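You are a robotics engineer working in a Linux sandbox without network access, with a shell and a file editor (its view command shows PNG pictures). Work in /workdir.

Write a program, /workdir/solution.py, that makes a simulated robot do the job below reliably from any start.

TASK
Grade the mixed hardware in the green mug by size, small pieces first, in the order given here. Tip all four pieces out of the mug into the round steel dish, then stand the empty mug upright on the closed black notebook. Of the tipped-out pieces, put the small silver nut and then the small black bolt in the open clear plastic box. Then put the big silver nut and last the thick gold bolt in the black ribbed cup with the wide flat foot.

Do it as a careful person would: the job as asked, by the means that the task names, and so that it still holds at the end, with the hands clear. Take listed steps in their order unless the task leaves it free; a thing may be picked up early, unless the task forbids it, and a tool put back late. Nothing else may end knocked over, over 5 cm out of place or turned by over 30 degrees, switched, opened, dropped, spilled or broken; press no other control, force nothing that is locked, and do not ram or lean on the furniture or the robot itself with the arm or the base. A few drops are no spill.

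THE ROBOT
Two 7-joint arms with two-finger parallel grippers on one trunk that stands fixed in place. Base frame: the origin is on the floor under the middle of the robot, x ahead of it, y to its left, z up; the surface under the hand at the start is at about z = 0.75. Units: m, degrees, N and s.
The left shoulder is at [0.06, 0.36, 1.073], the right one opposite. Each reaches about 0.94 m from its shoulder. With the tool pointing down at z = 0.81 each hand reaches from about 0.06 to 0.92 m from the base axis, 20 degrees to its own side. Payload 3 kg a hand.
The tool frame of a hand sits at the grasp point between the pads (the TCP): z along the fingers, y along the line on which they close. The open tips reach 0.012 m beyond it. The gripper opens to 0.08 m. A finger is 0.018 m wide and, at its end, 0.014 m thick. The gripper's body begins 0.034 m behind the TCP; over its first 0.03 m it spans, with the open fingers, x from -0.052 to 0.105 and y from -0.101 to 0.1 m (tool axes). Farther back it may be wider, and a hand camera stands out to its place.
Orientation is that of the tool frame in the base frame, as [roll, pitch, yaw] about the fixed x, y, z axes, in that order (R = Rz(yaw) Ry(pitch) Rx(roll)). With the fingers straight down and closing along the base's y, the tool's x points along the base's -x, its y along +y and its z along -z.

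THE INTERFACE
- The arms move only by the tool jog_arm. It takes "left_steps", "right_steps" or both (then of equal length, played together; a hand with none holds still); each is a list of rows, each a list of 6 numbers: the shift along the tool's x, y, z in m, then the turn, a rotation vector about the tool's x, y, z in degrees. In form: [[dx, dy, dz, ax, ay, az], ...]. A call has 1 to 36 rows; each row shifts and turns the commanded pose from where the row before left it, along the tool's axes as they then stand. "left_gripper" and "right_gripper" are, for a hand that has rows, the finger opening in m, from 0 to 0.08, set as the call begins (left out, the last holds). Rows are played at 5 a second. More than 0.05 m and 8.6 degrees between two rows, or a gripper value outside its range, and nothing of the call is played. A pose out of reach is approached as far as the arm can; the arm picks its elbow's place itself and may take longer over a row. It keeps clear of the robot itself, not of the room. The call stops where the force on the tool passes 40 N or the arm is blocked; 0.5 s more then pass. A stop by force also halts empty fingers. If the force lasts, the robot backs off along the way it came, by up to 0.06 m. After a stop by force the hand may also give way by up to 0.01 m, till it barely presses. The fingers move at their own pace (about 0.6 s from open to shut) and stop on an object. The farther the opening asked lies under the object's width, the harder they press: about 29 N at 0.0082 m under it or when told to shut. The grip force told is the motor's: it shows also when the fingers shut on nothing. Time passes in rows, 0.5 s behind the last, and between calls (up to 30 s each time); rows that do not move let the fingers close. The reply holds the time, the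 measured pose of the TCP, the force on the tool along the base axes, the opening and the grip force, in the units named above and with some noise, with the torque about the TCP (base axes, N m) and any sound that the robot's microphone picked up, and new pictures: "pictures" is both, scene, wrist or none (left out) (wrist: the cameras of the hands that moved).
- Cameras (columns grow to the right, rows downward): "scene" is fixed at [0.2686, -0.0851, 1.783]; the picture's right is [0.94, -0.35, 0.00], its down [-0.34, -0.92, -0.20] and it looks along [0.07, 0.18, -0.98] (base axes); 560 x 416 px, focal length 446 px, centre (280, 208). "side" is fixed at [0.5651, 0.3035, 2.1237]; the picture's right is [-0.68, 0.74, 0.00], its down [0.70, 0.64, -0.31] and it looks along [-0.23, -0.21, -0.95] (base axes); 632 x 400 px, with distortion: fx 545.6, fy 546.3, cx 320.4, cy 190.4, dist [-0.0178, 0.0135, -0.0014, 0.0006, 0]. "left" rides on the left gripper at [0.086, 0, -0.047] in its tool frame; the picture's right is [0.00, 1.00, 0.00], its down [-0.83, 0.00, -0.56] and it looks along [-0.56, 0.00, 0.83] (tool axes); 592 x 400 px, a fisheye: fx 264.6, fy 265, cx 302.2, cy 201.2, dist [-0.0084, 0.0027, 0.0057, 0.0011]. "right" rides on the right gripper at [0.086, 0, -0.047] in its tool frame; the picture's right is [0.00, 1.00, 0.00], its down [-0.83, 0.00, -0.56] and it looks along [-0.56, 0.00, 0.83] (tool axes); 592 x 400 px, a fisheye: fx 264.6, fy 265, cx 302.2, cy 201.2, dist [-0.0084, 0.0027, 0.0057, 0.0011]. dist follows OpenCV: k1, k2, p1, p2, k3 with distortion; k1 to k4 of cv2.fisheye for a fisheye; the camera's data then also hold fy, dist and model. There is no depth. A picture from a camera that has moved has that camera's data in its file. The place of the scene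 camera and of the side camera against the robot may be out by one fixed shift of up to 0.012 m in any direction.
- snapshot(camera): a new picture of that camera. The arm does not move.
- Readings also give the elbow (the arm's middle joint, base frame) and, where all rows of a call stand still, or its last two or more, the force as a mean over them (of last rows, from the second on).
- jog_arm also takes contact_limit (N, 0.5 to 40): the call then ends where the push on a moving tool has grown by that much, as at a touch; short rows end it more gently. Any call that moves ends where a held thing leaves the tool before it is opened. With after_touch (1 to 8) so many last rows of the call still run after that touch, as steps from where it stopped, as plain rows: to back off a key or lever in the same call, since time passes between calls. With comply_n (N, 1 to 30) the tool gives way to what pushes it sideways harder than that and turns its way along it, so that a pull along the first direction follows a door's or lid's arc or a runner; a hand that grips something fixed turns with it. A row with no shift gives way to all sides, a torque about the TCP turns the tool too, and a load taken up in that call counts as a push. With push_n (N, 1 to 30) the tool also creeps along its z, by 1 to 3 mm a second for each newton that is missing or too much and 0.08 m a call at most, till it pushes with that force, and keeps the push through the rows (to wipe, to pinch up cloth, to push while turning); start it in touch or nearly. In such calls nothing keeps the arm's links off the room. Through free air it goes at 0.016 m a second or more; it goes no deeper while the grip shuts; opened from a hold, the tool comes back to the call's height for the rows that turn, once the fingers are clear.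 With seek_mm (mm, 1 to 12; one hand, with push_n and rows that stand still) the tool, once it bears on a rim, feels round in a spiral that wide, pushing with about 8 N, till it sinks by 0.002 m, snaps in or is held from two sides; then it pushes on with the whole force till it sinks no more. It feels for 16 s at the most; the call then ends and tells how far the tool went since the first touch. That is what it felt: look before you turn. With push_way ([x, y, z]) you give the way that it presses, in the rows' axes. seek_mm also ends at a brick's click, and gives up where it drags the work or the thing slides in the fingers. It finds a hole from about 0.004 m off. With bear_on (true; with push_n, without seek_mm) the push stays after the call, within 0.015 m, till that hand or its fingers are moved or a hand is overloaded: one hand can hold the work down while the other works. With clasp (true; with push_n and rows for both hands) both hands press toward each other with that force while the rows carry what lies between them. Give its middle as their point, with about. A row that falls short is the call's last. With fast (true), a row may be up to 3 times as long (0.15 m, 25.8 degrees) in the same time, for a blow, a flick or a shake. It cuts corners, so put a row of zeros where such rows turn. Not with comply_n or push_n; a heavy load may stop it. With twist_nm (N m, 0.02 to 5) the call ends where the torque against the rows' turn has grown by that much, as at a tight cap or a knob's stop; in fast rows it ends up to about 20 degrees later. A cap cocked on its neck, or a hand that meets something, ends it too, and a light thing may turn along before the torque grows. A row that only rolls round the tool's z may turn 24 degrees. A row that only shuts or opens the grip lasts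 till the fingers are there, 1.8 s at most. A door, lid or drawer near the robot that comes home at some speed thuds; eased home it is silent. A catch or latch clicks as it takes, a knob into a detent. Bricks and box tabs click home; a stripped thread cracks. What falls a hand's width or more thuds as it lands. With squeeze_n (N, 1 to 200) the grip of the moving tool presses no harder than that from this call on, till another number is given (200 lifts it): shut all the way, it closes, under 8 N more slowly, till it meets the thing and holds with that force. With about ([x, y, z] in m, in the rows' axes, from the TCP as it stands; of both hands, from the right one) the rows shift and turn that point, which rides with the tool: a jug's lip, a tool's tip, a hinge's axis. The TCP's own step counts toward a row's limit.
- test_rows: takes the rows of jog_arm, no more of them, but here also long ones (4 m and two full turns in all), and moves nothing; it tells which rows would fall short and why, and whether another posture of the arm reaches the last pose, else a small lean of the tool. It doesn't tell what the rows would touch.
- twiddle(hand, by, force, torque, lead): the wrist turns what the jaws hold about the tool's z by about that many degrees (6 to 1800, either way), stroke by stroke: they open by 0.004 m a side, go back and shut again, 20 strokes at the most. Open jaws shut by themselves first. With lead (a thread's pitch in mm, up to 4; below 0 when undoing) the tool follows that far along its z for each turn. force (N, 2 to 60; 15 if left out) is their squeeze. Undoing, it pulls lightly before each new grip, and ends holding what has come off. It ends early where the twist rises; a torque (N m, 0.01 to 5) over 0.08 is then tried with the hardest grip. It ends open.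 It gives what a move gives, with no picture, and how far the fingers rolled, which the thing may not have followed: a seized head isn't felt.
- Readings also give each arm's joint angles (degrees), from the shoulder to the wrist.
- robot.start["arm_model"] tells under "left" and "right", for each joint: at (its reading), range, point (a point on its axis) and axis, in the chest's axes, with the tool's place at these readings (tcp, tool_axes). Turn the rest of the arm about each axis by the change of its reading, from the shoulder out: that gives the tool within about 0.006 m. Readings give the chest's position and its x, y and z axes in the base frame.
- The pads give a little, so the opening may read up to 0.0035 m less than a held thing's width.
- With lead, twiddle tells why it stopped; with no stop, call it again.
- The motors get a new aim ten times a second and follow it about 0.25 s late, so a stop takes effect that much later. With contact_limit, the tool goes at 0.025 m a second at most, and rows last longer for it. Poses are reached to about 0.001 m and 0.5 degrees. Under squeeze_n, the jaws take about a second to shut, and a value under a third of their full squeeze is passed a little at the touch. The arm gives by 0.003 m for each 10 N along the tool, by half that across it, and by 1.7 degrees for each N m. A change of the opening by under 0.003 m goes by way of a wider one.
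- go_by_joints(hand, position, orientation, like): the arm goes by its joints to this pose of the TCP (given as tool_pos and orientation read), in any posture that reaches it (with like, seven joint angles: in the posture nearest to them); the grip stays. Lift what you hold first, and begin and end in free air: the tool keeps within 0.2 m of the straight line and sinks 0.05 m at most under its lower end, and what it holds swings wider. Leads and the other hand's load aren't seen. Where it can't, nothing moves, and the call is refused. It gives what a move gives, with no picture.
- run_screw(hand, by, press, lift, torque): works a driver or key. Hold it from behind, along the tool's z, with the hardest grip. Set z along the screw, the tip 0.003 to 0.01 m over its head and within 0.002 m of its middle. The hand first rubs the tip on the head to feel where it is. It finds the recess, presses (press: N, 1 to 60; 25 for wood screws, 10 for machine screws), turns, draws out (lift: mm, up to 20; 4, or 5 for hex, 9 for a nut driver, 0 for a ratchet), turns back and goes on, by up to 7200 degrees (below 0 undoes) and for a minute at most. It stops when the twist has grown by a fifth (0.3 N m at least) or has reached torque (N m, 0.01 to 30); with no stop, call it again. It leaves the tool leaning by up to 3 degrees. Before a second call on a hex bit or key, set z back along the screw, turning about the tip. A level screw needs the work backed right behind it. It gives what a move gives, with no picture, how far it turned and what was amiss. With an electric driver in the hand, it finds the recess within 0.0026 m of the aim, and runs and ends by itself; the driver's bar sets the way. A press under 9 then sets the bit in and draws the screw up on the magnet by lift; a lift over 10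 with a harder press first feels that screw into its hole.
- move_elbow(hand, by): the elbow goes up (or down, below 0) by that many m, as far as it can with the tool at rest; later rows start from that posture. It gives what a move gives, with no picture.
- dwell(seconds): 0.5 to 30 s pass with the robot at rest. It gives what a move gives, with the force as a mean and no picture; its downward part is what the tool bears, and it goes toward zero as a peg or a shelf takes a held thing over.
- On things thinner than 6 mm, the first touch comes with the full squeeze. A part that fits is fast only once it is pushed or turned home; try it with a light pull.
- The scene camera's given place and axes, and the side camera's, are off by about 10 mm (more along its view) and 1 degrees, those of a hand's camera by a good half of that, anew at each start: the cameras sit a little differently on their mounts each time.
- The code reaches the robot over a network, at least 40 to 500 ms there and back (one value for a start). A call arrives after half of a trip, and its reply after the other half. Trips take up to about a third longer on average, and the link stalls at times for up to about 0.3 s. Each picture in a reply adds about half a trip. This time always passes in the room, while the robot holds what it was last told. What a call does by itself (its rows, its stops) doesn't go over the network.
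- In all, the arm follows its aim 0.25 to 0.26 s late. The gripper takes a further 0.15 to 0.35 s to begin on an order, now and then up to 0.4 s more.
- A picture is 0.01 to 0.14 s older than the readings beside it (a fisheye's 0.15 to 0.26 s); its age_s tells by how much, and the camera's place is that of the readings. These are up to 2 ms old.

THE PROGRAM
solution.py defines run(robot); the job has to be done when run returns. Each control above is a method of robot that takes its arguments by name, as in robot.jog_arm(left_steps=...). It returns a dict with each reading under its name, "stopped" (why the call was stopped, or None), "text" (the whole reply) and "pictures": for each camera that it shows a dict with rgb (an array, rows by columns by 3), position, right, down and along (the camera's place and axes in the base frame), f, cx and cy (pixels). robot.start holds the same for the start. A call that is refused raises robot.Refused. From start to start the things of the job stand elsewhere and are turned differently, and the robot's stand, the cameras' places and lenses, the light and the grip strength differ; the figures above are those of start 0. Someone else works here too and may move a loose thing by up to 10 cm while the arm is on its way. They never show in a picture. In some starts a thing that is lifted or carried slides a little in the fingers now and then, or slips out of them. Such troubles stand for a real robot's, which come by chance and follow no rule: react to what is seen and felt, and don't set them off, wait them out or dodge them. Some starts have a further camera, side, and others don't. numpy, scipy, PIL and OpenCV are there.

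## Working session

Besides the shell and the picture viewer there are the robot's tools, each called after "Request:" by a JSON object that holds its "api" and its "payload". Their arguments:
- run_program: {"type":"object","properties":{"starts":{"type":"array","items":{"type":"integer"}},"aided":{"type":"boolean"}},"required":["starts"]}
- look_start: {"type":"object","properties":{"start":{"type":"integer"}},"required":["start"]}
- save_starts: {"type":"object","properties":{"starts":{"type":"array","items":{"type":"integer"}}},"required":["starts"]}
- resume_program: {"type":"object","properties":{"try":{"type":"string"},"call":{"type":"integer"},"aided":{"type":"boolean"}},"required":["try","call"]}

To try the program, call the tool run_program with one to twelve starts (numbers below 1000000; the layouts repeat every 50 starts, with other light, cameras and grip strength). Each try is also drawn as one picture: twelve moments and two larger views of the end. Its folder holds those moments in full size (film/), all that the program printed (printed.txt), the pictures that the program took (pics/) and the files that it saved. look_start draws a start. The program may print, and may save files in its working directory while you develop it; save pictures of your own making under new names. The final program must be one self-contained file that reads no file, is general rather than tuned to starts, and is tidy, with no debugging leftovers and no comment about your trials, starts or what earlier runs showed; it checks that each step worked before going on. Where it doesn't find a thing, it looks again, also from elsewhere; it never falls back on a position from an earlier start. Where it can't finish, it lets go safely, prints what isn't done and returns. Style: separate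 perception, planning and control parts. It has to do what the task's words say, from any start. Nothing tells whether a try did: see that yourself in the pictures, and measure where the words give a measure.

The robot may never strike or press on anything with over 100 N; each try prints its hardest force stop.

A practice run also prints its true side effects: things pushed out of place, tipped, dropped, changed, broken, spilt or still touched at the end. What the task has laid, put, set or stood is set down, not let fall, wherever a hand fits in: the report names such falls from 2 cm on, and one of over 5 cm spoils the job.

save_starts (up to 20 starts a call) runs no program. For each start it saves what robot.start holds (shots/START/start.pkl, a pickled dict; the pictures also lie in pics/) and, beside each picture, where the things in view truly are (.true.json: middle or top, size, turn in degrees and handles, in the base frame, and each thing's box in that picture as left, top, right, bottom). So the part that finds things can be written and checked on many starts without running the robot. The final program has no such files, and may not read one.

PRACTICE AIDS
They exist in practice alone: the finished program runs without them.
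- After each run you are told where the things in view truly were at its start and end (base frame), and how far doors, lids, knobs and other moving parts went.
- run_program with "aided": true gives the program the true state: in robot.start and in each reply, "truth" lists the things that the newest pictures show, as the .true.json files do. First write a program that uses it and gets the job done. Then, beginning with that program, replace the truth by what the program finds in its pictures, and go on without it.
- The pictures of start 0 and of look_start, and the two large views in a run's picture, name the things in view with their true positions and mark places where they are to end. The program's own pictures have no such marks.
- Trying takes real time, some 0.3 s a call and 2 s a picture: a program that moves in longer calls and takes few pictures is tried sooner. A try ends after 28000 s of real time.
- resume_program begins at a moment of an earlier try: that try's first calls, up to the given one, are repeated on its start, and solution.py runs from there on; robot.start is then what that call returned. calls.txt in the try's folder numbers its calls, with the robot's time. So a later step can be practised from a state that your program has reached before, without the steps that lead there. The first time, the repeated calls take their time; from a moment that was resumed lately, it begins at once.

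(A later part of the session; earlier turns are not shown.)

Request:
{"api": "run_program", "payload": {"starts": [0,1,2,3,10,37], "aided": true}}

```text
start 0: the program ran to its end; ended at 491 s after 137 calls; force stops 0; side effects: none; picture: runs/014_start0/film.png
truly, at the start (base frame, m): mug middle [0.4, -0.198, 0.797], turned -90.0 degrees; steel parts dish middle [0.37, 0.024, 0.771], turned 33.0 degrees; notebook middle [0.592, -0.081, 0.756], turned -1.0 degrees; spares box middle [0.363, 0.316, 0.78], turned 57.0 degrees; short five-millimetre bolt middle [0.381, -0.189, 0.76], turned -85.0 degrees; ten-millimetre nut middle [0.396, -0.162, 0.761], turned -90.0 degrees; ribbed end cap middle [0.54, 0.079, 0.762], turned -100.0 degrees; short eight-millimetre bolt middle [0.421, -0.184, 0.762], turned -90.0 degrees; vented controller lid middle [0.609, 0.328, 0.784], turned -61.0 degrees; yellow bolt middle [0.565, -0.24, 0.768], turned -78.0 degrees; yellow nut middle [0.565, -0.24, 0.764], turned -78.0 degrees; big silver bolt middle [0.6, -0.3, 0.771], turned -78.0 degrees; big silver nut middle [0.6, -0.3, 0.765], turned -78.0 degrees; black controller box middle [0.616, 0.331, 0.766], turned -69.0 degrees
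truly, at the end (base frame, m): mug middle [0.585, -0.096, 0.81], turned -128.0 degrees; steel parts dish middle [0.37, 0.024, 0.771], turned 33.0 degrees; notebook middle [0.592, -0.081, 0.756], turned -1.0 degrees; six-millimetre nut middle [0.374, 0.332, 0.756], turned -65.0 degrees; spares box middle [0.363, 0.316, 0.78], turned 57.0 degrees; short five-millimetre bolt middle [0.349, 0.303, 0.757], turned -49.0 degrees; ten-millimetre nut middle [0.549, 0.087, 0.758], turned 138.0 degrees; ribbed end cap middle [0.538, 0.076, 0.762], turned -100.0 degrees; short eight-millimetre bolt middle [0.539, 0.069, 0.759], turned -34.0 degrees; soldering iron middle [0.694, -0.515, 0.793], turned -90.0 degrees; vented controller lid middle [0.609, 0.328, 0.784], turned -61.0 degrees; soldering iron cord middle [0.631, -0.601, 0.757]; black controller box middle [0.616, 0.331, 0.766], turned -69.0 degrees; big silver bolt middle [0.6, -0.3, 0.771], turned -78.0 degrees; big silver nut middle [0.6, -0.3, 0.765], turned -78.0 degrees
truly, parts that move: controller power button slides from 0 (shut) to 2 (open) mm: -0 at the start, -0 to -0 on the way, -0 at the end

start 1: the program ran to its end; ended at 460 s after 122 calls; force stops 0; side effects: none; picture: runs/014_start1/film.png
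truly, at the start (base frame, m): mug middle [0.35, -0.248, 0.797], turned -90.0 degrees; steel parts dish middle [0.338, -0.016, 0.771], turned 34.0 degrees; notebook middle [0.622, -0.145, 0.756], turned -13.0 degrees; spares box middle [0.336, 0.389, 0.78], turned -31.0 degrees; ten-millimetre nut middle [0.346, -0.212, 0.761], turned -90.0 degrees; ribbed end cap middle [0.745, 0.218, 0.762], turned 31.0 degrees; big silver bolt middle [0.55, -0.35, 0.771], turned -78.0 degrees; big silver nut middle [0.55, -0.35, 0.765], turned -78.0 degrees; soldering iron middle [0.644, -0.565, 0.793], turned -90.0 degrees; green circuit board middle [0.63, -0.45, 0.76], turned -82.0 degrees; yellow bolt middle [0.515, -0.29, 0.768], turned -78.0 degrees; yellow nut middle [0.515, -0.29, 0.764], turned -78.0 degrees; soldering iron rest middle [0.65, -0.565, 0.778], turned -90.0 degrees; vented controller lid middle [0.559, 0.278, 0.784], turned -61.0 degrees; solder reel middle [0.765, -0.49, 0.762], turned -80.0 degrees; soldering iron cord middle [0.581, -0.651, 0.757]
truly, at the end (base frame, m): mug middle [0.613, -0.157, 0.81], turned -134.0 degrees; steel parts dish middle [0.338, -0.016, 0.771], turned 34.0 degrees; notebook middle [0.622, -0.145, 0.756], turned -13.0 degrees; six-millimetre nut middle [0.361, 0.374, 0.756], turned 108.0 degrees; spares box middle [0.336, 0.389, 0.78], turned -31.0 degrees; ten-millimetre nut middle [0.747, 0.218, 0.758], turned 108.0 degrees; ribbed end cap middle [0.745, 0.218, 0.762], turned 31.0 degrees; short eight-millimetre bolt middle [0.738, 0.218, 0.766], turned 18.0 degrees; soldering iron middle [0.644, -0.565, 0.793], turned -90.0 degrees; big silver bolt middle [0.55, -0.35, 0.771], turned -78.0 degrees; big silver nut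 middle [0.55, -0.35, 0.765], turned -78.0 degrees; yellow bolt middle [0.515, -0.29, 0.768], turned -78.0 degrees; yellow nut middle [0.515, -0.29, 0.764], turned -78.0 degrees; green circuit board middle [0.63, -0.45, 0.76], turned -82.0 degrees; vented controller lid middle [0.559, 0.278, 0.784], turned -61.0 degrees; soldering iron cord middle [0.581, -0.651, 0.757]
truly, parts that move: touch pad slides from 0 (shut) to 1 (open) mm: -0 at the start, -0 to -0 on the way, -0 at the end; controller power button slides from 0 (shut) to 2 (open) mm: -0 at the start, -0 to -0 on the way, -0 at the end

start 2: the program ran to its end; ended at 467 s after 126 calls; force stops 0; side effects: none; picture: runs/014_start2/film.png
truly, at the start (base frame, m): mug middle [0.35, -0.198, 0.797], turned -90.0 degrees; steel parts dish middle [0.294, 0.067, 0.771], turned -150.0 degrees; notebook middle [0.589, -0.098, 0.756], turned 96.0 degrees; six-millimetre nut middle [0.348, -0.198, 0.759], turned -90.0 degrees; spares box middle [0.305, 0.292, 0.78], turned 23.0 degrees; short five-millimetre bolt middle [0.331, -0.189, 0.76], turned -85.0 degrees; ten-millimetre nut middle [0.346, -0.162, 0.761], turned -90.0 degrees; ribbed end cap middle [0.551, 0.195, 0.762], turned 150.0 degrees; short eight-millimetre bolt middle [0.371, -0.184, 0.762], turned -90.0 degrees; vented controller lid middle [0.559, 0.328, 0.784], turned -61.0 degrees; yellow bolt middle [0.515, -0.24, 0.768], turned -78.0 degrees; yellow nut middle [0.515, -0.24, 0.764], turned -78.0 degrees; big silver bolt middle [0.55, -0.3, 0.771], turned -78.0 degrees; big silver nut middle [0.55, -0.3, 0.765], turned -78.0 degrees; black controller box middle [0.566, 0.331, 0.766], turned -69.0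 degrees
truly, at the end (base frame, m): mug middle [0.581, -0.11, 0.81], turned -127.0 degrees; steel parts dish middle [0.294, 0.067, 0.771], turned -149.0 degrees; notebook middle [0.589, -0.098, 0.756], turned 96.0 degrees; six-millimetre nut middle [0.323, 0.303, 0.756], turned -12.0 degrees; spares box middle [0.305, 0.292, 0.78], turned 23.0 degrees; short five-millimetre bolt middle [0.262, 0.284, 0.757], turned -12.0 degrees; ten-millimetre nut middle [0.549, 0.194, 0.762], turned 162.0 degrees; ribbed end cap middle [0.553, 0.195, 0.762], turned 150.0 degrees; short eight-millimetre bolt middle [0.568, 0.19, 0.772], turned -29.0 degrees; soldering iron middle [0.644, -0.515, 0.793], turned -90.0 degrees; vented controller lid middle [0.559, 0.328, 0.784], turned -61.0 degrees; soldering iron cord middle [0.581, -0.601, 0.757]; black controller box middle [0.566, 0.331, 0.766], turned -69.0 degrees; big silver bolt middle [0.55, -0.3, 0.771], turned -78.0 degrees; big silver nut middle [0.55, -0.3, 0.765], turned -78.0 degrees; green circuit board middle [0.63, -0.4, 0.76], turned -82.0 degrees
truly, parts that move: controller power button slides from 0 (shut) to 2 (open) mm: -0 at the start, -0 to -0 on the way, -0 at the end

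start 3: the program ran to its end; ended at 531 s after 151 calls; force stops 0; side effects: none; picture: runs/014_start3/film.png
truly, at the start (base frame, m): mug middle [0.35, -0.298, 0.797], turned -90.0 degrees; steel parts dish middle [0.4, 0.067, 0.771], turned -92.0 degrees; notebook middle [0.636, -0.178, 0.756], turned 1.0 degrees; spares box middle [0.378, 0.37, 0.78], turned -122.0 degrees; ten-millimetre nut middle [0.346, -0.262, 0.761], turned -90.0 degrees; ribbed end cap middle [0.59, 0.078, 0.762], turned -143.0 degrees; short eight-millimetre bolt middle [0.371, -0.284, 0.762], turned -90.0 degrees; big silver bolt middle [0.55, -0.4, 0.771], turned -78.0 degrees; big silver nut middle [0.55, -0.4, 0.765], turned -78.0 degrees; yellow bolt middle [0.515, -0.34, 0.768], turned -78.0 degrees; soldering iron middle [0.644, -0.615, 0.793], turned -90.0 degrees; green circuit board middle [0.63, -0.5, 0.76], turned -82.0 degrees
truly, at the end (base frame, m): mug middle [0.624, -0.187, 0.81], turned -140.0 degrees; steel parts dish middle [0.4, 0.067, 0.771], turned -92.0 degrees; notebook middle [0.636, -0.178, 0.756], turned 1.0 degrees; six-millimetre nut middle [0.39, 0.384, 0.756], turned 4.0 degrees; spares box middle [0.378, 0.37, 0.78], turned -122.0 degrees; short five-millimetre bolt middle [0.358, 0.346, 0.757], turned 2.0 degrees; ten-millimetre nut middle [0.59, 0.079, 0.758], turned 93.0 degrees; ribbed end cap middle [0.59, 0.078, 0.762], turned -143.0 degrees; short eight-millimetre bolt middle [0.593, 0.072, 0.766], turned 151.0 degrees; big silver bolt middle [0.55, -0.4, 0.771], turned -78.0 degrees; big silver nut middle [0.55, -0.4, 0.765], turned -78.0 degrees; yellow bolt middle [0.515, -0.34, 0.768], turned -78.0 degrees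; yellow nut middle [0.515, -0.34, 0.764], turned -78.0 degrees; soldering iron middle [0.644, -0.615, 0.793], turned -90.0 degrees; green circuit board middle [0.63, -0.5, 0.76], turned -82.0 degrees; black controller box cord middle [0.667, 0.478, 0.764]
truly, parts that move: controller power button slides from 0 (shut) to 2 (open) mm: -0 at the start, -0 to -0 on the way, -0 at the end; touch pad slides from 0 (shut) to 1 (open) mm: -0 at the start, -0 to -0 on the way, -0 at the end
326 the big silver nut is not in the black cup: the fingers have missed the big silver nut; trying again

start 10: the program ran to its end; ended at 339 s after 84 calls; force stops 0; side effects: none; picture: runs/014_start10/film.png
truly, at the start (base frame, m): mug middle [0.35, -0.298, 0.797], turned -90.0 degrees; steel parts dish middle [0.315, -0.098, 0.771], turned 64.0 degrees; notebook middle [0.56, -0.21, 0.756], turned -90.0 degrees; spares box middle [0.293, 0.388, 0.78], turned -107.0 degrees; short five-millimetre bolt middle [0.331, -0.289, 0.76], turned -85.0 degrees; ten-millimetre nut middle [0.346, -0.262, 0.761], turned -90.0 degrees; ribbed end cap middle [0.55, -0.035, 0.762], turned -48.0 degrees; short eight-millimetre bolt middle [0.371, -0.284, 0.762], turned -90.0 degrees; yellow bolt middle [0.515, -0.34, 0.768], turned -78.0 degrees; yellow nut middle [0.515, -0.34, 0.764], turned -78.0 degrees; vented controller lid middle [0.559, 0.228, 0.784], turned -61.0 degrees; big silver bolt middle [0.55, -0.4, 0.771], turned -78.0 degrees; big silver nut middle [0.55, -0.4, 0.765], turned -78.0 degrees; black controller box middle [0.566, 0.231, 0.766], turned -69.0 degrees; green circuit board middle [0.63, -0.5, 0.76], turned -82.0 degrees; small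 black pot middle [0.84, 0.023, 0.767], turned -90.0 degrees
truly, at the end (base frame, m): mug middle [0.549, -0.223, 0.81], turned -139.0 degrees; steel parts dish middle [0.315, -0.098, 0.771], turned 64.0 degrees; notebook middle [0.56, -0.21, 0.756], turned -90.0 degrees; six-millimetre nut middle [0.285, 0.415, 0.756], turned 21.0 degrees; spares box middle [0.293, 0.388, 0.78], turned -107.0 degrees; short five-millimetre bolt middle [0.275, -0.078, 0.767], turned -81.0 degrees; ten-millimetre nut middle [0.32, -0.122, 0.768], turned 81.0 degrees; ribbed end cap middle [0.55, -0.035, 0.762], turned -48.0 degrees; short eight-millimetre bolt middle [0.291, -0.116, 0.782], turned -70.0 degrees; big silver bolt middle [0.55, -0.4, 0.771], turned -78.0 degrees; big silver nut middle [0.55, -0.4, 0.765], turned -78.0 degrees; yellow bolt middle [0.515, -0.34, 0.768], turned -78.0 degrees; yellow nut middle [0.515, -0.34, 0.764], turned -78.0 degrees; soldering iron middle [0.644, -0.615, 0.793], turned -90.0 degrees; green circuit board middle [0.63, -0.5, 0.76], turned -82.0 degrees; black controller box cord middle [0.667, 0.478, 0.764]
truly, parts that move: controller power button slides from 0 (shut) to 2 (open) mm: -0 at the start, -0 to -0 on the way, -0 at the end; touch pad slides from 0 (shut) to 1 (open) mm: -0 at the start, -0 to -0 on the way, -0 at the end
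330 Stopped: the small silver nut is nowhere to be seen. Not done: put the small silver nut in the clear box; put the small black bolt in the clear box; put the big silver nut in the black cup; put the thick gold bolt in the black cup.

start 37: the program ran to its end; ended at 374 s after 97 calls; force stops 0; side effects: none; picture: runs/014_start37/film.png
truly, at the start (base frame, m): mug middle [0.5, -0.198, 0.797], turned -90.0 degrees; steel parts dish middle [0.578, 0.073, 0.771], turned 8.0 degrees; notebook middle [0.709, -0.127, 0.756], turned 90.0 degrees; spares box middle [0.502, 0.241, 0.78], turned 5.0 degrees; short five-millimetre bolt middle [0.481, -0.189, 0.76], turned -85.0 degrees; ten-millimetre nut middle [0.496, -0.162, 0.761], turned -90.0 degrees; ribbed end cap middle [0.83, 0.111, 0.762], turned 35.0 degrees; short eight-millimetre bolt middle [0.521, -0.184, 0.762], turned -90.0 degrees; yellow bolt middle [0.665, -0.24, 0.768], turned -78.0 degrees; yellow nut middle [0.665, -0.24, 0.764], turned -78.0 degrees; big silver bolt middle [0.7, -0.3, 0.771], turned -78.0 degrees; big silver nut middle [0.7, -0.3, 0.765], turned -78.0 degrees; green circuit board middle [0.78, -0.4, 0.76], turned -82.0 degrees; vented controller lid middle [0.709, 0.328, 0.784], turned -61.0 degrees; soldering iron middle [0.794, -0.515, 0.793], turned -90.0 degrees; black controller box middle [0.716, 0.331, 0.766], turned -69.0 degrees
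truly, at the end (base frame, m): mug middle [0.696, -0.139, 0.81], turned -137.0 degrees; steel parts dish middle [0.578, 0.073, 0.771], turned 8.0 degrees; notebook middle [0.709, -0.127, 0.756], turned 90.0 degrees; spares box middle [0.502, 0.241, 0.78], turned 5.0 degrees; ten-millimetre nut middle [0.844, 0.106, 0.762], turned -18.0 degrees; ribbed end cap middle [0.83, 0.111, 0.762], turned 35.0 degrees; short eight-millimetre bolt middle [0.832, 0.111, 0.77], turned -15.0 degrees
truly, parts that move: controller power button slides from 0 (shut) to 2 (open) mm: -0 at the start, -0 to -0 on the way, -0 at the end; touch pad slides from 0 (shut) to 1 (open) mm: -0 at the start, -0 to -0 on the way, -0 at the end
```

```bash
cd /workdir && ls && ls dev && wc -l src/*.py
```

```text
dev
pics
runs
shots
solution.py
src
start0
base.py
build.py
calib.py
cam.py
ctl0.py
ds.py
e1.py
e2.py
e3.py
e4.py
e5.py
e6.py
e7.py
e8.py
ed.py
fix0.npy
hooks.py
kin.py
lg.sh
mont.py
pp.py
probe.py
resume.json
resume.py
sum.py
sv.py
t1.py
t10.py
t2.py
t3.py
t4.py
t5.py
t6.py
t7.py
t8.py
t9.py
tr.py
   66 src/p0_base.py
   98 src/p1_view.py
   73 src/p2_mount.py
  221 src/p3_things.py
  226 src/p4_pieces.py
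  302 src/p5_plan.py
  138 src/p6_control.py
  427 src/p7_job.py
 1551 total
```

```bash
cd /workdir && cat dev/lg.sh && dev/lg.sh 014_start10
```

```text
#!/bin/bash
# brief log
grep -v -E "^ *[0-9]+ +[0-9.]+   \. [lr] jog [0-9]+ +(\{'(left|right)_gripper': 0.08\})? *\[.*\] +(PIC)? *$" /workdir/runs/$1/log.txt | grep -v -E "calib|find .*r0.0[23].*at|_gripper.*PIC|r0.50|handle" | sed -E "s/ q \[[^]]*\]//; s/ f \[[^]]*\]//; s/stopped in row ([0-9]+).*/STOP\1/; s/(left|right)_gripper/g/; s/(0\.[0-9]{4})[0-9]+/\1/; s/ +/ /g; s/steel dish \| //; s/silver //; s/small black/black/; s/thick //; s/contact_limit/c/; s/\[ /[/g; s/ jog//; s/[{}']//g; s/^ ?([0-9]+) [0-9.]+/\1/" | cut -c1-${2:-130}
7 find green mug 1 r0.12 z751 0.37 at [351.6 -279.2] err [1.6 -0.2]
7 find green mug 1 r0.12 z764 0.23 at [350.4 -279.2] err [0.4 -0.2]
7 find green mug 1 r0.12 z764 NONE
8 silhouette 0.93 [0. -4. 0.]
9 . r 8 c: 4.0 [383.3 -260.3 836.1] w36.6 
10 . r 3 g: 0.0 [382.9 -260.3 836.3] w6.3 
12 find steel dish 1 r0.12 z751 0.54 at [316.4 -98.8] err [1.4 -0.8]
12 silhouette 0.94 [0.1 -0.2 0.2]
12 inhand pivot 2 tilt 43 true 45
18 find black notebook 1 r0.12 z751 0.78 at [559.6 -210.8] err [-0.4 -0.8]
18 silhouette 0.83 [0.2 -0.6 0.6]
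18 inhand pivot 6 tilt 39 true 42
20 . r 9 c: 4.0 [596.7 -217.8 852. ] w6.3 STOP5
21 . r 3 g: 0.03 [596.2 -217.1 851.8] w30.3 
23 find green mug 1 r0.12 z751 0.27 at [560.4 -235.2] err [-2.9 -24.7]
23 find green mug 1 r0.12 z764 0.46 at [563.2 -211.2] err [-0.1 -0.7]
23 empty True
29 piece small nut 0.43 tilt 7 at [31.8 8.7 4. ] err [-0.8 -0.3 2. ]
29 piece black bolt 1.02 tilt 92 at [-40.1 19.3 5.1] err [-0.7 -0.7 2.2]
29 piece big nut 0.45 tilt 4 at [5.2 -24.6 5.3] err [-0.4 -0.6 1.4]
29 piece gold bolt 0.90 tilt 0 at [-23.7 -18.4 19. ] err [-0.3 -0.4 1.1]
29 grasp small nut firm cost 0.0 width 10.0 open 20.1 at [346.2 -89.3 776.7] lean 0 0.2s
32 . l 5 c: 3.0 [346. -88.7 777. ] w20.3 
33 . l 3 g: 0.0 [346.5 -89. 777.2] w9.4 
35 find clear box 1 r0.12 z751 0.37 at [291.2 387.2] err [-1.8 -0.8]
35 release clear box at [11.5 27.5 43.4] tips 31.4 lean 22 2.4s
37 . l 11 c: 3.0 [301.1 415.4 795.6] w9.4 
38 . l 3 g: 0.0134 [301.2 415.3 795.7] w13.3 
42 piece clear box | small nut UNSEEN true [-6.2 27.8 2.5]
47 piece clear box | small nut UNSEEN true [-6.2 27.8 2.5]
50 piece table | small nut UNSEEN true [93.8 27.8 5.5]
58 piece table | small nut UNSEEN true [-56.2 -58.8 5.5]
63 piece table | small nut UNSEEN true [43.8 -58.8 5.5]
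68 piece table | small nut UNSEEN true [-56.2 114.4 5.5]
73 piece table | small nut UNSEEN true [-106.2 27.8 5.5]
78 piece small nut UNSEEN true [-29.4 513. -8. ]
78 piece black bolt 1.00 tilt 93 at [-40.1 19.4 4.7] err [-0.7 -0.6 1.8]
78 piece big nut 0.48 tilt 6 at [5.2 -24.5 5.4] err [-0.4 -0.5 1.4]
78 piece gold bolt 0.94 tilt 0 at [-23.7 -18.3 19.1] err [-0.3 -0.3 1.2]
83 piece black cup | small nut UNSEEN true [-263.8 450.2 2.5]
83 PRINT Stopped: the small nut is nowhere to be seen. Not done: put the small silver nut in the clear box; put the black bolt in 
84 END
```

```bash
cd /workdir && cat src/p0_base.py src/p1_view.py src/p2_mount.py src/p3_things.py
```

```text
"""Tip the hardware out of the mug, stand the mug on the notebook and grade the pieces by size."""
import functools
import itertools
from dataclasses import dataclass

import cv2
import numpy as np
from scipy.optimize import least_squares
from scipy.spatial.transform import Rotation

# ======================================================================================
# Geometry
# ======================================================================================

X, Y, UP = np.eye(3)
TIP = 0.012                                  # the finger tips lie this far beyond the TCP
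PALM = 0.034                                 # and the palm this far behind it
PAD_HALF = 0.009                             # half the width of a finger
FINGER = 0.014                               # its thickness at the tip
FULL_OPEN = 0.08
CAMERA = np.array([0.086, 0.0, -0.047])      # the hand camera, in the tool frame


def unit(v):
    v = np.asarray(v, float)
    return v / np.maximum(np.linalg.norm(v, axis=-1, keepdims=True), 1e-12)


def turn(axis, degrees):
    return Rotation.from_rotvec(np.multiply.outer(degrees, axis), degrees=True).as_matrix()


def heading(degrees):
    a = np.radians(degrees)
    return np.stack([np.cos(a), np.sin(a), np.zeros_like(a)], -1)


def azimuth(v):
    return np.degrees(np.arctan2(v[1], v[0]))


def wrap(degrees, middle=0.0, period=360.0):
    """The equivalent angle that is nearest to middle."""
    return (degrees - middle + period / 2) % period + middle - period / 2


def at(point, z):
    return np.array([point[0], point[1], z])


def apart(a, b):
    """Distance on the plan."""
    return float(np.hypot(a[0] - b[0], a[1] - b[1]))


def downward(yaw=0.0, pitch=0.0):
    """Fingers down with the camera behind them along yaw; pitch swings the camera up."""
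    return turn(UP, yaw) @ turn(Y, pitch) @ np.diag([-1.0, 1.0, -1.0])


def camera_pose(eye, yaw, pitch):
    """The tool pose that puts the hand camera at eye."""
    axes = downward(yaw, pitch)
    return np.asarray(eye) - axes @ CAMERA, axes


# ======================================================================================
# Perception: pictures
# ======================================================================================

def blur(image, sigma):
    return cv2.GaussianBlur(image, (0, 0), sigma)


def disc(radius):
    return cv2.getStructuringElement(cv2.MORPH_ELLIPSE, (2 * int(radius) + 1,) * 2)


def fill_hull(image, pixels, value):
    cv2.fillConvexPoly(image, cv2.convexHull(np.round(pixels).astype(np.int32)), value)


def lookup(image, pixels, mode=cv2.INTER_LINEAR):
    """The image's values at a 2-D array of pixels; zero outside."""
    return cv2.remap(image, np.ascontiguousarray(pixels, np.float32), None, mode)


def tool_pose(reply, side):
    return (np.array(reply[side + "_tool_pos"]),
            Rotation.from_euler("xyz", reply[side + "_orientation"], degrees=True).as_matrix())


class View:
    """A picture of a hand's fisheye camera, with the place that it was taken from."""

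    def __init__(self, reply, side, mount=np.zeros(6)):
        picture = reply["pictures"][side]
        self.rgb = picture["rgb"]
        self.focal = np.array([picture["f"], picture["fy"]])
        self.middle = np.array([picture["cx"], picture["cy"]])
        self.lens = np.r_[picture["dist"][::-1], 1.0]
        self.given_eye = np.array(picture["position"])
        self.given_axes = Rotation.from_matrix(
            np.c_[picture["right"], picture["down"], picture["along"]]).as_matrix()
        self.tool = tool_pose(reply, side)
        self.opening = reply[side + "_width"]
        self.remount(mount)

    def remount(self, mount):
        """Applies the camera's error on its mount: a shift and a rotation vector."""
        self.eye = self.given_eye + self.given_axes @ mount[:3]
        self.axes = self.given_axes @ Rotation.from_rotvec(mount[3:6]).as_matrix()
        rows, columns = np.indices(self.rgb.shape[:2])
        clear = (np.hypot(columns - self.middle[0], rows - self.middle[1]) < 280).astype(np.uint8)
        clear[:2] = 0
        outline = [(-0.003, 0.015), (0.017, 0.015), (0.032, -0.02), (0.032, -PALM), (-0.003, -PALM)]
        for sign in (-1, 1):
            finger = [(x, sign * (self.opening / 2 + y), z) for x in (-0.013, 0.013) for y, z in outline]
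            fill_hull(clear, self.project(self.tool[0] + finger @ self.tool[1].T), 0)
        palm = self.project(self.tool[0] + self.tool[1] @ [0.022, 0.0, -PALM])
        clear[rows > palm[1] - 8 - 0.0006 * (columns - palm[0]) ** 2] = 0
        self.clear = clear

    def project(self, points):
        local = (np.asarray(points) - self.eye) @ self.axes
        radius = np.hypot(local[..., 0], local[..., 1]) + 1e-12
        angle = np.minimum(np.arctan2(radius, local[..., 2]), 1.5)
        scale = angle * np.polyval(self.lens, angle * angle) / radius
        return local[..., :2] * scale[..., None] * self.focal + self.middle


class Sheet:
    """A view redrawn as a map of a level square: rows run along y, columns along x."""

    def __init__(self, view, middle, half, pitch):
        self.eye, self.pitch = view.eye, pitch
        self.corner = np.asarray(middle) - [half, half, 0.0]
        rows, columns = np.indices((int(round(2 * half / pitch)) + 1,) * 2)
        self.points = self.corner + pitch * np.dstack([columns, rows, 0 * rows])
        pixels = view.project(self.points)
        self.rgb = np.maximum(lookup(view.rgb.astype(np.float32), pixels, cv2.INTER_CUBIC), 0)
        self.log = np.log(self.rgb + 6)
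        self.clear = lookup(view.clear, pixels, cv2.INTER_NEAREST)
        reach = np.linalg.norm(self.points - self.eye, axis=-1)
        self.grain = reach * reach / abs(self.eye[2] - self.corner[2]) / view.focal[0]

    def pixel(self, points):
        """Where points of any height appear on the map."""
        ray = points - self.eye
        on_plane = self.eye[:2] + ray[..., :2] * ((self.corner[2] - self.eye[2]) / ray[..., 2:])
        return (on_plane - self.corner[:2]) / self.pitch

    def edges(self, faint, sigma=1.0):
        """Sharp edges as (cos, sin) of twice their direction; contrast counts up to about faint."""
        smooth = blur(self.log, sigma)
        gy, gx = np.gradient(smooth, axis=(0, 1))
        xx, yy, xy = (gx * gx).mean(2), (gy * gy).mean(2), (gx * gy).mean(2)
        strength = np.sqrt(xx + yy) + 1e-6
        around = blur(strength, 2.5 * sigma)
        field = np.dstack([yy - xx, -2 * xy]) / (strength * (around + faint * 0.25 / sigma))[..., None]
        field -= blur(field, 3.5 * sigma)
        return field * cv2.erode(self.clear, disc(3 * sigma))[..., None]


# ======================================================================================
# Perception: how a hand camera really sits on its mount
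# ======================================================================================

def grain_matches(views, table, pitch, reach, plain_only):
    """Pairs of points of the table's plane at which two views show the same patch of it."""
    half = 16
    middle = np.mean([at(view.tool[0], table) for view in views], 0)
    window = np.ones((2 * half + 1,) * 2, np.uint8)
    sheets = [Sheet(view, middle, 0.35, pitch) for view in views]
    textures, usable = [], []
    for sheet in sheets:
        bright = sheet.log.mean(2)
        textures.append(blur(bright, 1.0) - blur(bright, 5.0))
        good = cv2.erode(sheet.clear * (sheet.grain < 0.0023), window) > 0
        if plain_only:
            good &= cv2.morphologyEx(bright, cv2.MORPH_GRADIENT, window) < 0.6
        usable.append(good)
    margin = half + reach
    steps = range(margin, len(textures[0]) - margin, half)
    matches = []
    for (i, j), row, column in itertools.product(itertools.combinations(range(len(views)), 2), steps, steps):
        if not (usable[i][row, column] and usable[j][row, column]):
            continue
        patch = textures[i][row - half:row + half + 1, column - half:column + half + 1]
        area = textures[j][row - margin:row + margin + 1, column - margin:column + margin + 1]
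        likeness = cv2.matchTemplate(area, patch, cv2.TM_CCOEFF_NORMED)
        _, peak, _, (u, v) = cv2.minMaxLoc(likeness)
        if peak < 0.6 or min(u, v) < 1 or max(u, v) > 2 * reach - 1:
            continue
        n = likeness[v - 1:v + 2, u - 1:u + 2]
        mixed = (n[2, 2] - n[2, 0] - n[0, 2] + n[0, 0]) / 4
        curvature = -np.array([[n[1, 0] + n[1, 2] - 2 * peak, mixed], [mixed, n[0, 1] + n[2, 1] - 2 * peak]])
        sharpness, ways = np.linalg.eigh(curvature)
        if sharpness[0] > 1e-4:
            slope = np.array([n[1, 2] - n[1, 0], n[2, 1] - n[0, 1]]) / 2
            shift = np.clip(np.linalg.solve(curvature, slope), -1, 1) + [u - reach, v - reach]
            trust = np.maximum(sharpness - 0.25 * (1 - peak), 1e-5) / (1.03 - peak)
            point = sheets[i].points[row, column]
            matches.append((i, j, (point - views[i].eye) @ views[i].axes,
                            (point + at(shift * pitch, 0) - views[j].eye) @ views[j].axes, (ways * np.sqrt(trust)).T))
    return [np.array(column) for column in zip(*matches)]


def calibrate(views, table):
    """The mount's error and the table's height under which all views agree on the wood's grain."""
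    eyes, frames = np.array([v.given_eye for v in views]), np.array([v.given_axes for v in views])
    prior = np.r_[np.zeros(6), table]
    spread = np.array([0.008] * 3 + [0.012] * 3 + [0.005])
    guess = prior

    def on_table(x, index, rays):
        eye = eyes[index] + frames[index] @ x[:3]
        way = np.einsum("nij,nj->ni", frames[index], Rotation.from_rotvec(x[3:6]).apply(rays))
        return (eye + way * ((x[6] - eye[:, 2:]) / way[:, 2:]))[:, :2]

    for pitch, reach, plain_only, noise in ((0.002, 18, False, 0.003), (0.001, 8, True, 0.001), (0.001, 4, True, 0.0004)):
        matches = grain_matches(views, guess[6], pitch, reach, plain_only)
        if not matches:
            break
        i, j, first, second, weights = matches

        def misfit(x, scale):
            gaps = np.einsum("nij,nj->ni", weights, on_table(x, i, first) - on_table(x, j, second))
            return np.r_[gaps.ravel() / scale, (x - prior) / spread]

        for scale in (4 * noise, 2 * noise, noise):
            guess = least_squares(misfit, guess, loss="cauchy", x_scale=spread, args=(scale,)).x
        for view in views:
            view.remount(guess)
    return guess[:6], guess[6]


# ======================================================================================
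# Perception: mug, dish, notebook, box and cup
# ======================================================================================

@dataclass(frozen=True)
class Outline:
    """A level rectangle with round corners (or a circle), at a height over the thing's foot."""
    z: float
    half_x: float
    half_y: float
    corner: float

    def distance(self, points):
        """Signed distance on the plan: below zero inside."""
        q = np.abs(points[..., :2]) - [self.half_x - self.corner, self.half_y - self.corner]
        return np.linalg.norm(np.maximum(q, 0), axis=-1) + np.minimum(q.max(-1), 0) - self.corner

    def points(self, count):
        ways = heading(np.arange(0.01, 360, 7.5))
        loop = np.sign(ways) * [self.half_x - self.corner, self.half_y - self.corner, 0] + self.corner * ways
        loop = np.vstack([loop, loop[:1]]) + self.z * UP
        run = np.r_[0, np.cumsum(np.linalg.norm(np.diff(loop, axis=0), axis=1))]
        return np.stack([np.interp(np.arange(count) * run[-1] / count, run, column) for column in loop.T], 1)


def circle(z, radius):
    return Outline(z, radius, radius, radius)


@dataclass(frozen=True)
class Shape:
    """How a thing looks and what room it takes."""
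    name: str
    top: Outline
    base: Outline
    tint: str
    weights: tuple      # of the cues: top edge, base edge, step of the tint at the top, tint in the base
    enough: float       # the least score that counts as seen
    walls: tuple        # outlines from the floor's edge up over the rim

    def skin(self):
        """Points on its walls and rim."""
        loops = [wall.points(150) for wall in self.walls]
        return np.vstack([np.linspace(low, high, 2 + int(np.linalg.norm(high - low, axis=1).max() / 0.004)).reshape(-1, 3)
                          for low, high in zip(loops, loops[1:])])


MUG = Shape("green mug", circle(0.095, 0.0378), circle(0.03, 0.039), "green", (0.7, 0.0, 0.0, 0.6), 0.22,
            (circle(0.006, 0.032), circle(0.095, 0.035), circle(0.095, 0.04), circle(0.088, 0.078)))
DISH = Shape("steel dish", circle(0.0425, 0.074), circle(0.0135, 0.0625), "dim", (0.8, 0.5, 0.3, 0.1), 0.24,
             (circle(0.0135, 0.061), circle(0.042, 0.071), circle(0.042, 0.075)))
NOTEBOOK = Shape("black notebook", Outline(0.012, 0.076, 0.105, 0.004), Outline(0.012, 0.07, 0.1, 0.004),
                 "black", (0.3, 0.0, 0.4, 0.5), 0.28,
                 (Outline(0.013, 0.072, 0.1, 0.004), Outline(0.013, 0.079, 0.106, 0.004)))
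BOX = Shape("clear box", Outline(0.058, 0.081, 0.045, 0.022), Outline(0.002, 0.068, 0.032, 0.014),
            "pale", (0.5, 0.3, 0.9, 0.1), 0.35,
            (Outline(0.003, 0.063, 0.028, 0.012), Outline(0.061, 0.074, 0.039, 0.017), Outline(0.061, 0.081, 0.045, 0.022)))
CUP = Shape("black cup", circle(0.024, 0.028), circle(0.003, 0.035), "black", (0.5, 0.5, 0.0, 0.4), 0.53,
            (circle(0.003, 0.025), circle(0.024, 0.025), circle(0.024, 0.029)))
PATCH = Shape("table", circle(0.0, 0.075), circle(0.0, 0.075), "", (), 0.0, (circle(0.0, 0.07),))


@dataclass
class Thing:
    shape: Shape
    foot: np.ndarray
    yaw: float
    score: float

    @property
    def rim(self):
        return self.foot + max(wall.z for wall in self.shape.walls) * UP

    @property
    def floor(self):
        return self.foot + self.shape.walls[0].z * UP

    def distance(self, points, outline):
        return outline.distance((points - self.foot) @ turn(UP, self.yaw))

    def holds(self, point, margin=0.0):
        return self.distance(point, self.shape.top) < -margin

    def cloud(self):
        return self.foot + self.shape.skin @ turn(UP, self.yaw).T


@functools.lru_cache(maxsize=32)
def tint_map(view, tint):
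    """How green, black, dim or pale each pixel is beside the wood, which fills most of a picture."""
    log = np.log(blur(view.rgb.astype(np.float32), 1.0) + 6)
    seen = log[view.clear > 0][::7]
    woody = seen[seen.mean(1) > np.percentile(seen.mean(1), 55)]
    red, green, blue = np.moveaxis(log - np.median(woody, 0), 2, 0)
    if tint == "green":
        return np.clip((green - np.maximum(red, blue)) / 0.3 - 0.5, 0, 1)
    if tint == "black":
        return np.clip(-green / 0.4 - 2.0, 0, 1) * (green - red < 0.6)
    if tint == "dim":
        return np.clip(-green / 0.7, 0, 1) * (green > -1.5)
    return np.clip((blue - red + 0.05) / 0.17, 0, 1.3) * (green > -0.6) * (blue - red < 0.35)


def level_cues(views, shape, middle, span, pitch):
    """Edges and tint on the levels of the shape's two outlines, averaged over the views."""
    cues = np.zeros((2, 2 * span + 1, 2 * span + 1, 4), np.float32)
    for view in views:
        sheet = Sheet(view, middle + shape.top.z * UP, span * pitch, pitch)
        weight = (sheet.clear / (1 + (sheet.grain / 0.0018) ** 4)).astype(np.float32)
        pixels = view.project(sheet.points)
        if shape is not MUG:
            weight *= 1 - cv2.dilate(lookup(tint_map(view, "green"), pixels), disc(0.003 / pitch))
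        tint = lookup(tint_map(view, shape.tint), pixels)
        layer = np.dstack([sheet.edges(0.1, 1.2), tint, np.ones_like(tint)]) * weight[..., None]
        cues[0] += layer
        cues[1] += lookup(layer, sheet.pixel(sheet.points + (shape.base.z - shape.top.z) * UP))
    return cues / (cues[..., 3:] + 0.2)


def match_shape(views, shape, middle, reach, pitch, yaws, taken=()):
    """The place within reach of middle, on its level, where the shape's outlines and tint fit best."""
    size = int((np.hypot(shape.top.half_x, shape.top.half_y) + 0.01) / pitch)
    span = int(reach / pitch) + size
    grid = pitch * np.dstack(np.meshgrid(np.arange(-span, span + 1), np.arange(-span, span + 1), 0))
    stencil = grid[span - size:span + size + 1, span - size:span + size + 1]
    top, base = level_cues(views, shape, middle, span, pitch)
    free = np.ones(grid.shape[:2], bool)
    for thing in taken:
        free &= thing.distance(middle + grid, thing.shape.top) > 0.02

    def mean(image, where):
        return cv2.filter2D(image, -1, where / np.abs(where).sum())

    def edge(cue, distance):
        band = np.exp(-0.5 * (distance / (0.6 * pitch)) ** 2)
        normal = 2 * np.arctan2(*np.gradient(distance))
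        return -sum(cv2.filter2D(cue[..., i], -1, band * wave(normal) / band.sum())
                    for i, wave in enumerate((np.cos, np.sin)))

    best = Thing(shape, middle, 0.0, -1.0)
    for yaw in yaws:
        above, below = (outline.distance(stencil @ turn(UP, yaw)) for outline in (shape.top, shape.base))
        inner, outer = np.abs(above + 0.0035) < 0.0035, np.abs(above - 0.0035) < 0.0035
        seen = [mean(top[..., 3], band) for band in (inner, outer)]
        step = (mean(top[..., 2], inner) / (seen[0] + 0.01) - mean(top[..., 2], outer) / (seen[1] + 0.01)) * seen[1]
        cues = edge(top, above), edge(base, below), step, mean(base[..., 2], below < 0)
        score = sum(weight * cue for weight, cue in zip(shape.weights, cues)) * free
        _, peak, _, (u, v) = cv2.minMaxLoc(score[size:-size, size:-size])
        if peak > best.score:
            best = Thing(shape, middle + grid[v + size, u + size], yaw, peak)
    return best


def best_match(views, shape, middle, reach, yaws, enough, taken=()):
    """Matches a shape first coarsely and then finely; None if it fits too poorly."""
    round_ = shape.top.corner == shape.top.half_x
    rough = match_shape(views, shape, middle, reach, 0.002, [0.0] if round_ else yaws, taken)
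    if rough.score < enough:
        return None
    fine = match_shape(views, shape, rough.foot, 0.005, 0.0008, [0.0] if round_ else rough.yaw + np.arange(-6, 6.1, 2.0))
    fine.score = rough.score
    return fine


def find_thing(views, shape, middle, reach, taken=()):
    """Finds a thing whose foot is level with middle and within reach of it; None if unseen."""
    return best_match(views, shape, middle, reach, np.arange(0, 180, 7.5), shape.enough, taken)


def find_again(views, thing):
    """A known thing as fresh views show it; None if it no longer stands there."""
    seen = best_match(views, thing.shape, thing.foot, 0.025, [thing.yaw], 0.4 * thing.shape.enough)
    return seen if seen and apart(seen.foot, thing.foot) < 0.012 else None


def handle_side(views, mug):
    """The azimuth at which the handle stands out from the mug."""
    angles = np.arange(0, 360, 3.0)
    loop = np.array([(0.052, 0.081), (0.060, 0.081), (0.067, 0.075), (0.072, 0.066), (0.073, 0.055)])
    points = mug.foot + heading(angles)[:, None] * loop[:, :1] + loop[:, 1:] * UP
    body = np.vstack([at(mug.foot, z) + 0.041 * heading(angles) for z in (mug.foot[2], mug.rim[2])])
    votes = 0.0
    for view in views:
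        green = (tint_map(view, "green") - 0.3) * view.clear
        fill_hull(green, view.project(body), 0)
        votes = votes + lookup(green, view.project(points)).mean(1)
    return angles[np.argmax(sum(np.roll(votes, k) for k in range(-2, 3)))]


def best_silhouette(view, poses):
    """Which of these poses of the mug covers the picture's green best, and how well."""
    green = (tint_map(view, "green") - 0.5) * view.clear
    ring = MUG.base.corner * heading(np.arange(0, 360, 10.0))
    body = np.vstack([ring - 0.002 * UP, ring - 0.083 * UP, 0.87 * ring - MUG.top.z * UP])
    fits = []
    for rim, axes in poses:
        cover = np.zeros_like(view.clear)
        fill_hull(cover, view.project(rim + body @ axes.T), 1)
        inside = green[(cover & view.clear) > 0]
        fits.append((inside.sum(), inside.sum() / (0.5 * inside.size + 1)))
    best = int(np.argmax([total for total, _ in fits]))
    return best, fits[best][1]


def mug_in_hand(view, hold):
    """The held mug's pose in the tool frame: it may have pivoted or slid between the pads."""
    holds = [(turn(Y, pivot) @ (hold[0] - slide * hold[1][:, 2]), turn(Y, pivot) @ hold[1])
             for pivot in np.arange(-40, 41, 2.0) for slide in np.arange(-4, 9, 2) / 1000]
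    place, axes = view.tool
    best, share = best_silhouette(view, [(place + axes @ rim, axes @ own) for rim, own in holds])
    return holds[best] if share > 0.6 else hold


def mug_is_there(view, mug):
    """Whether a view from the side shows the mug where it is known to stand."""
    shifts = 0.002 * np.array([(x, y, 0) for x in range(-6, 7) for y in range(-6, 7)])
    best, share = best_silhouette(view, [(mug.rim + shift, np.eye(3)) for shift in shifts])
    return share > 0.6 and np.linalg.norm(shifts[best]) < 0.008
```

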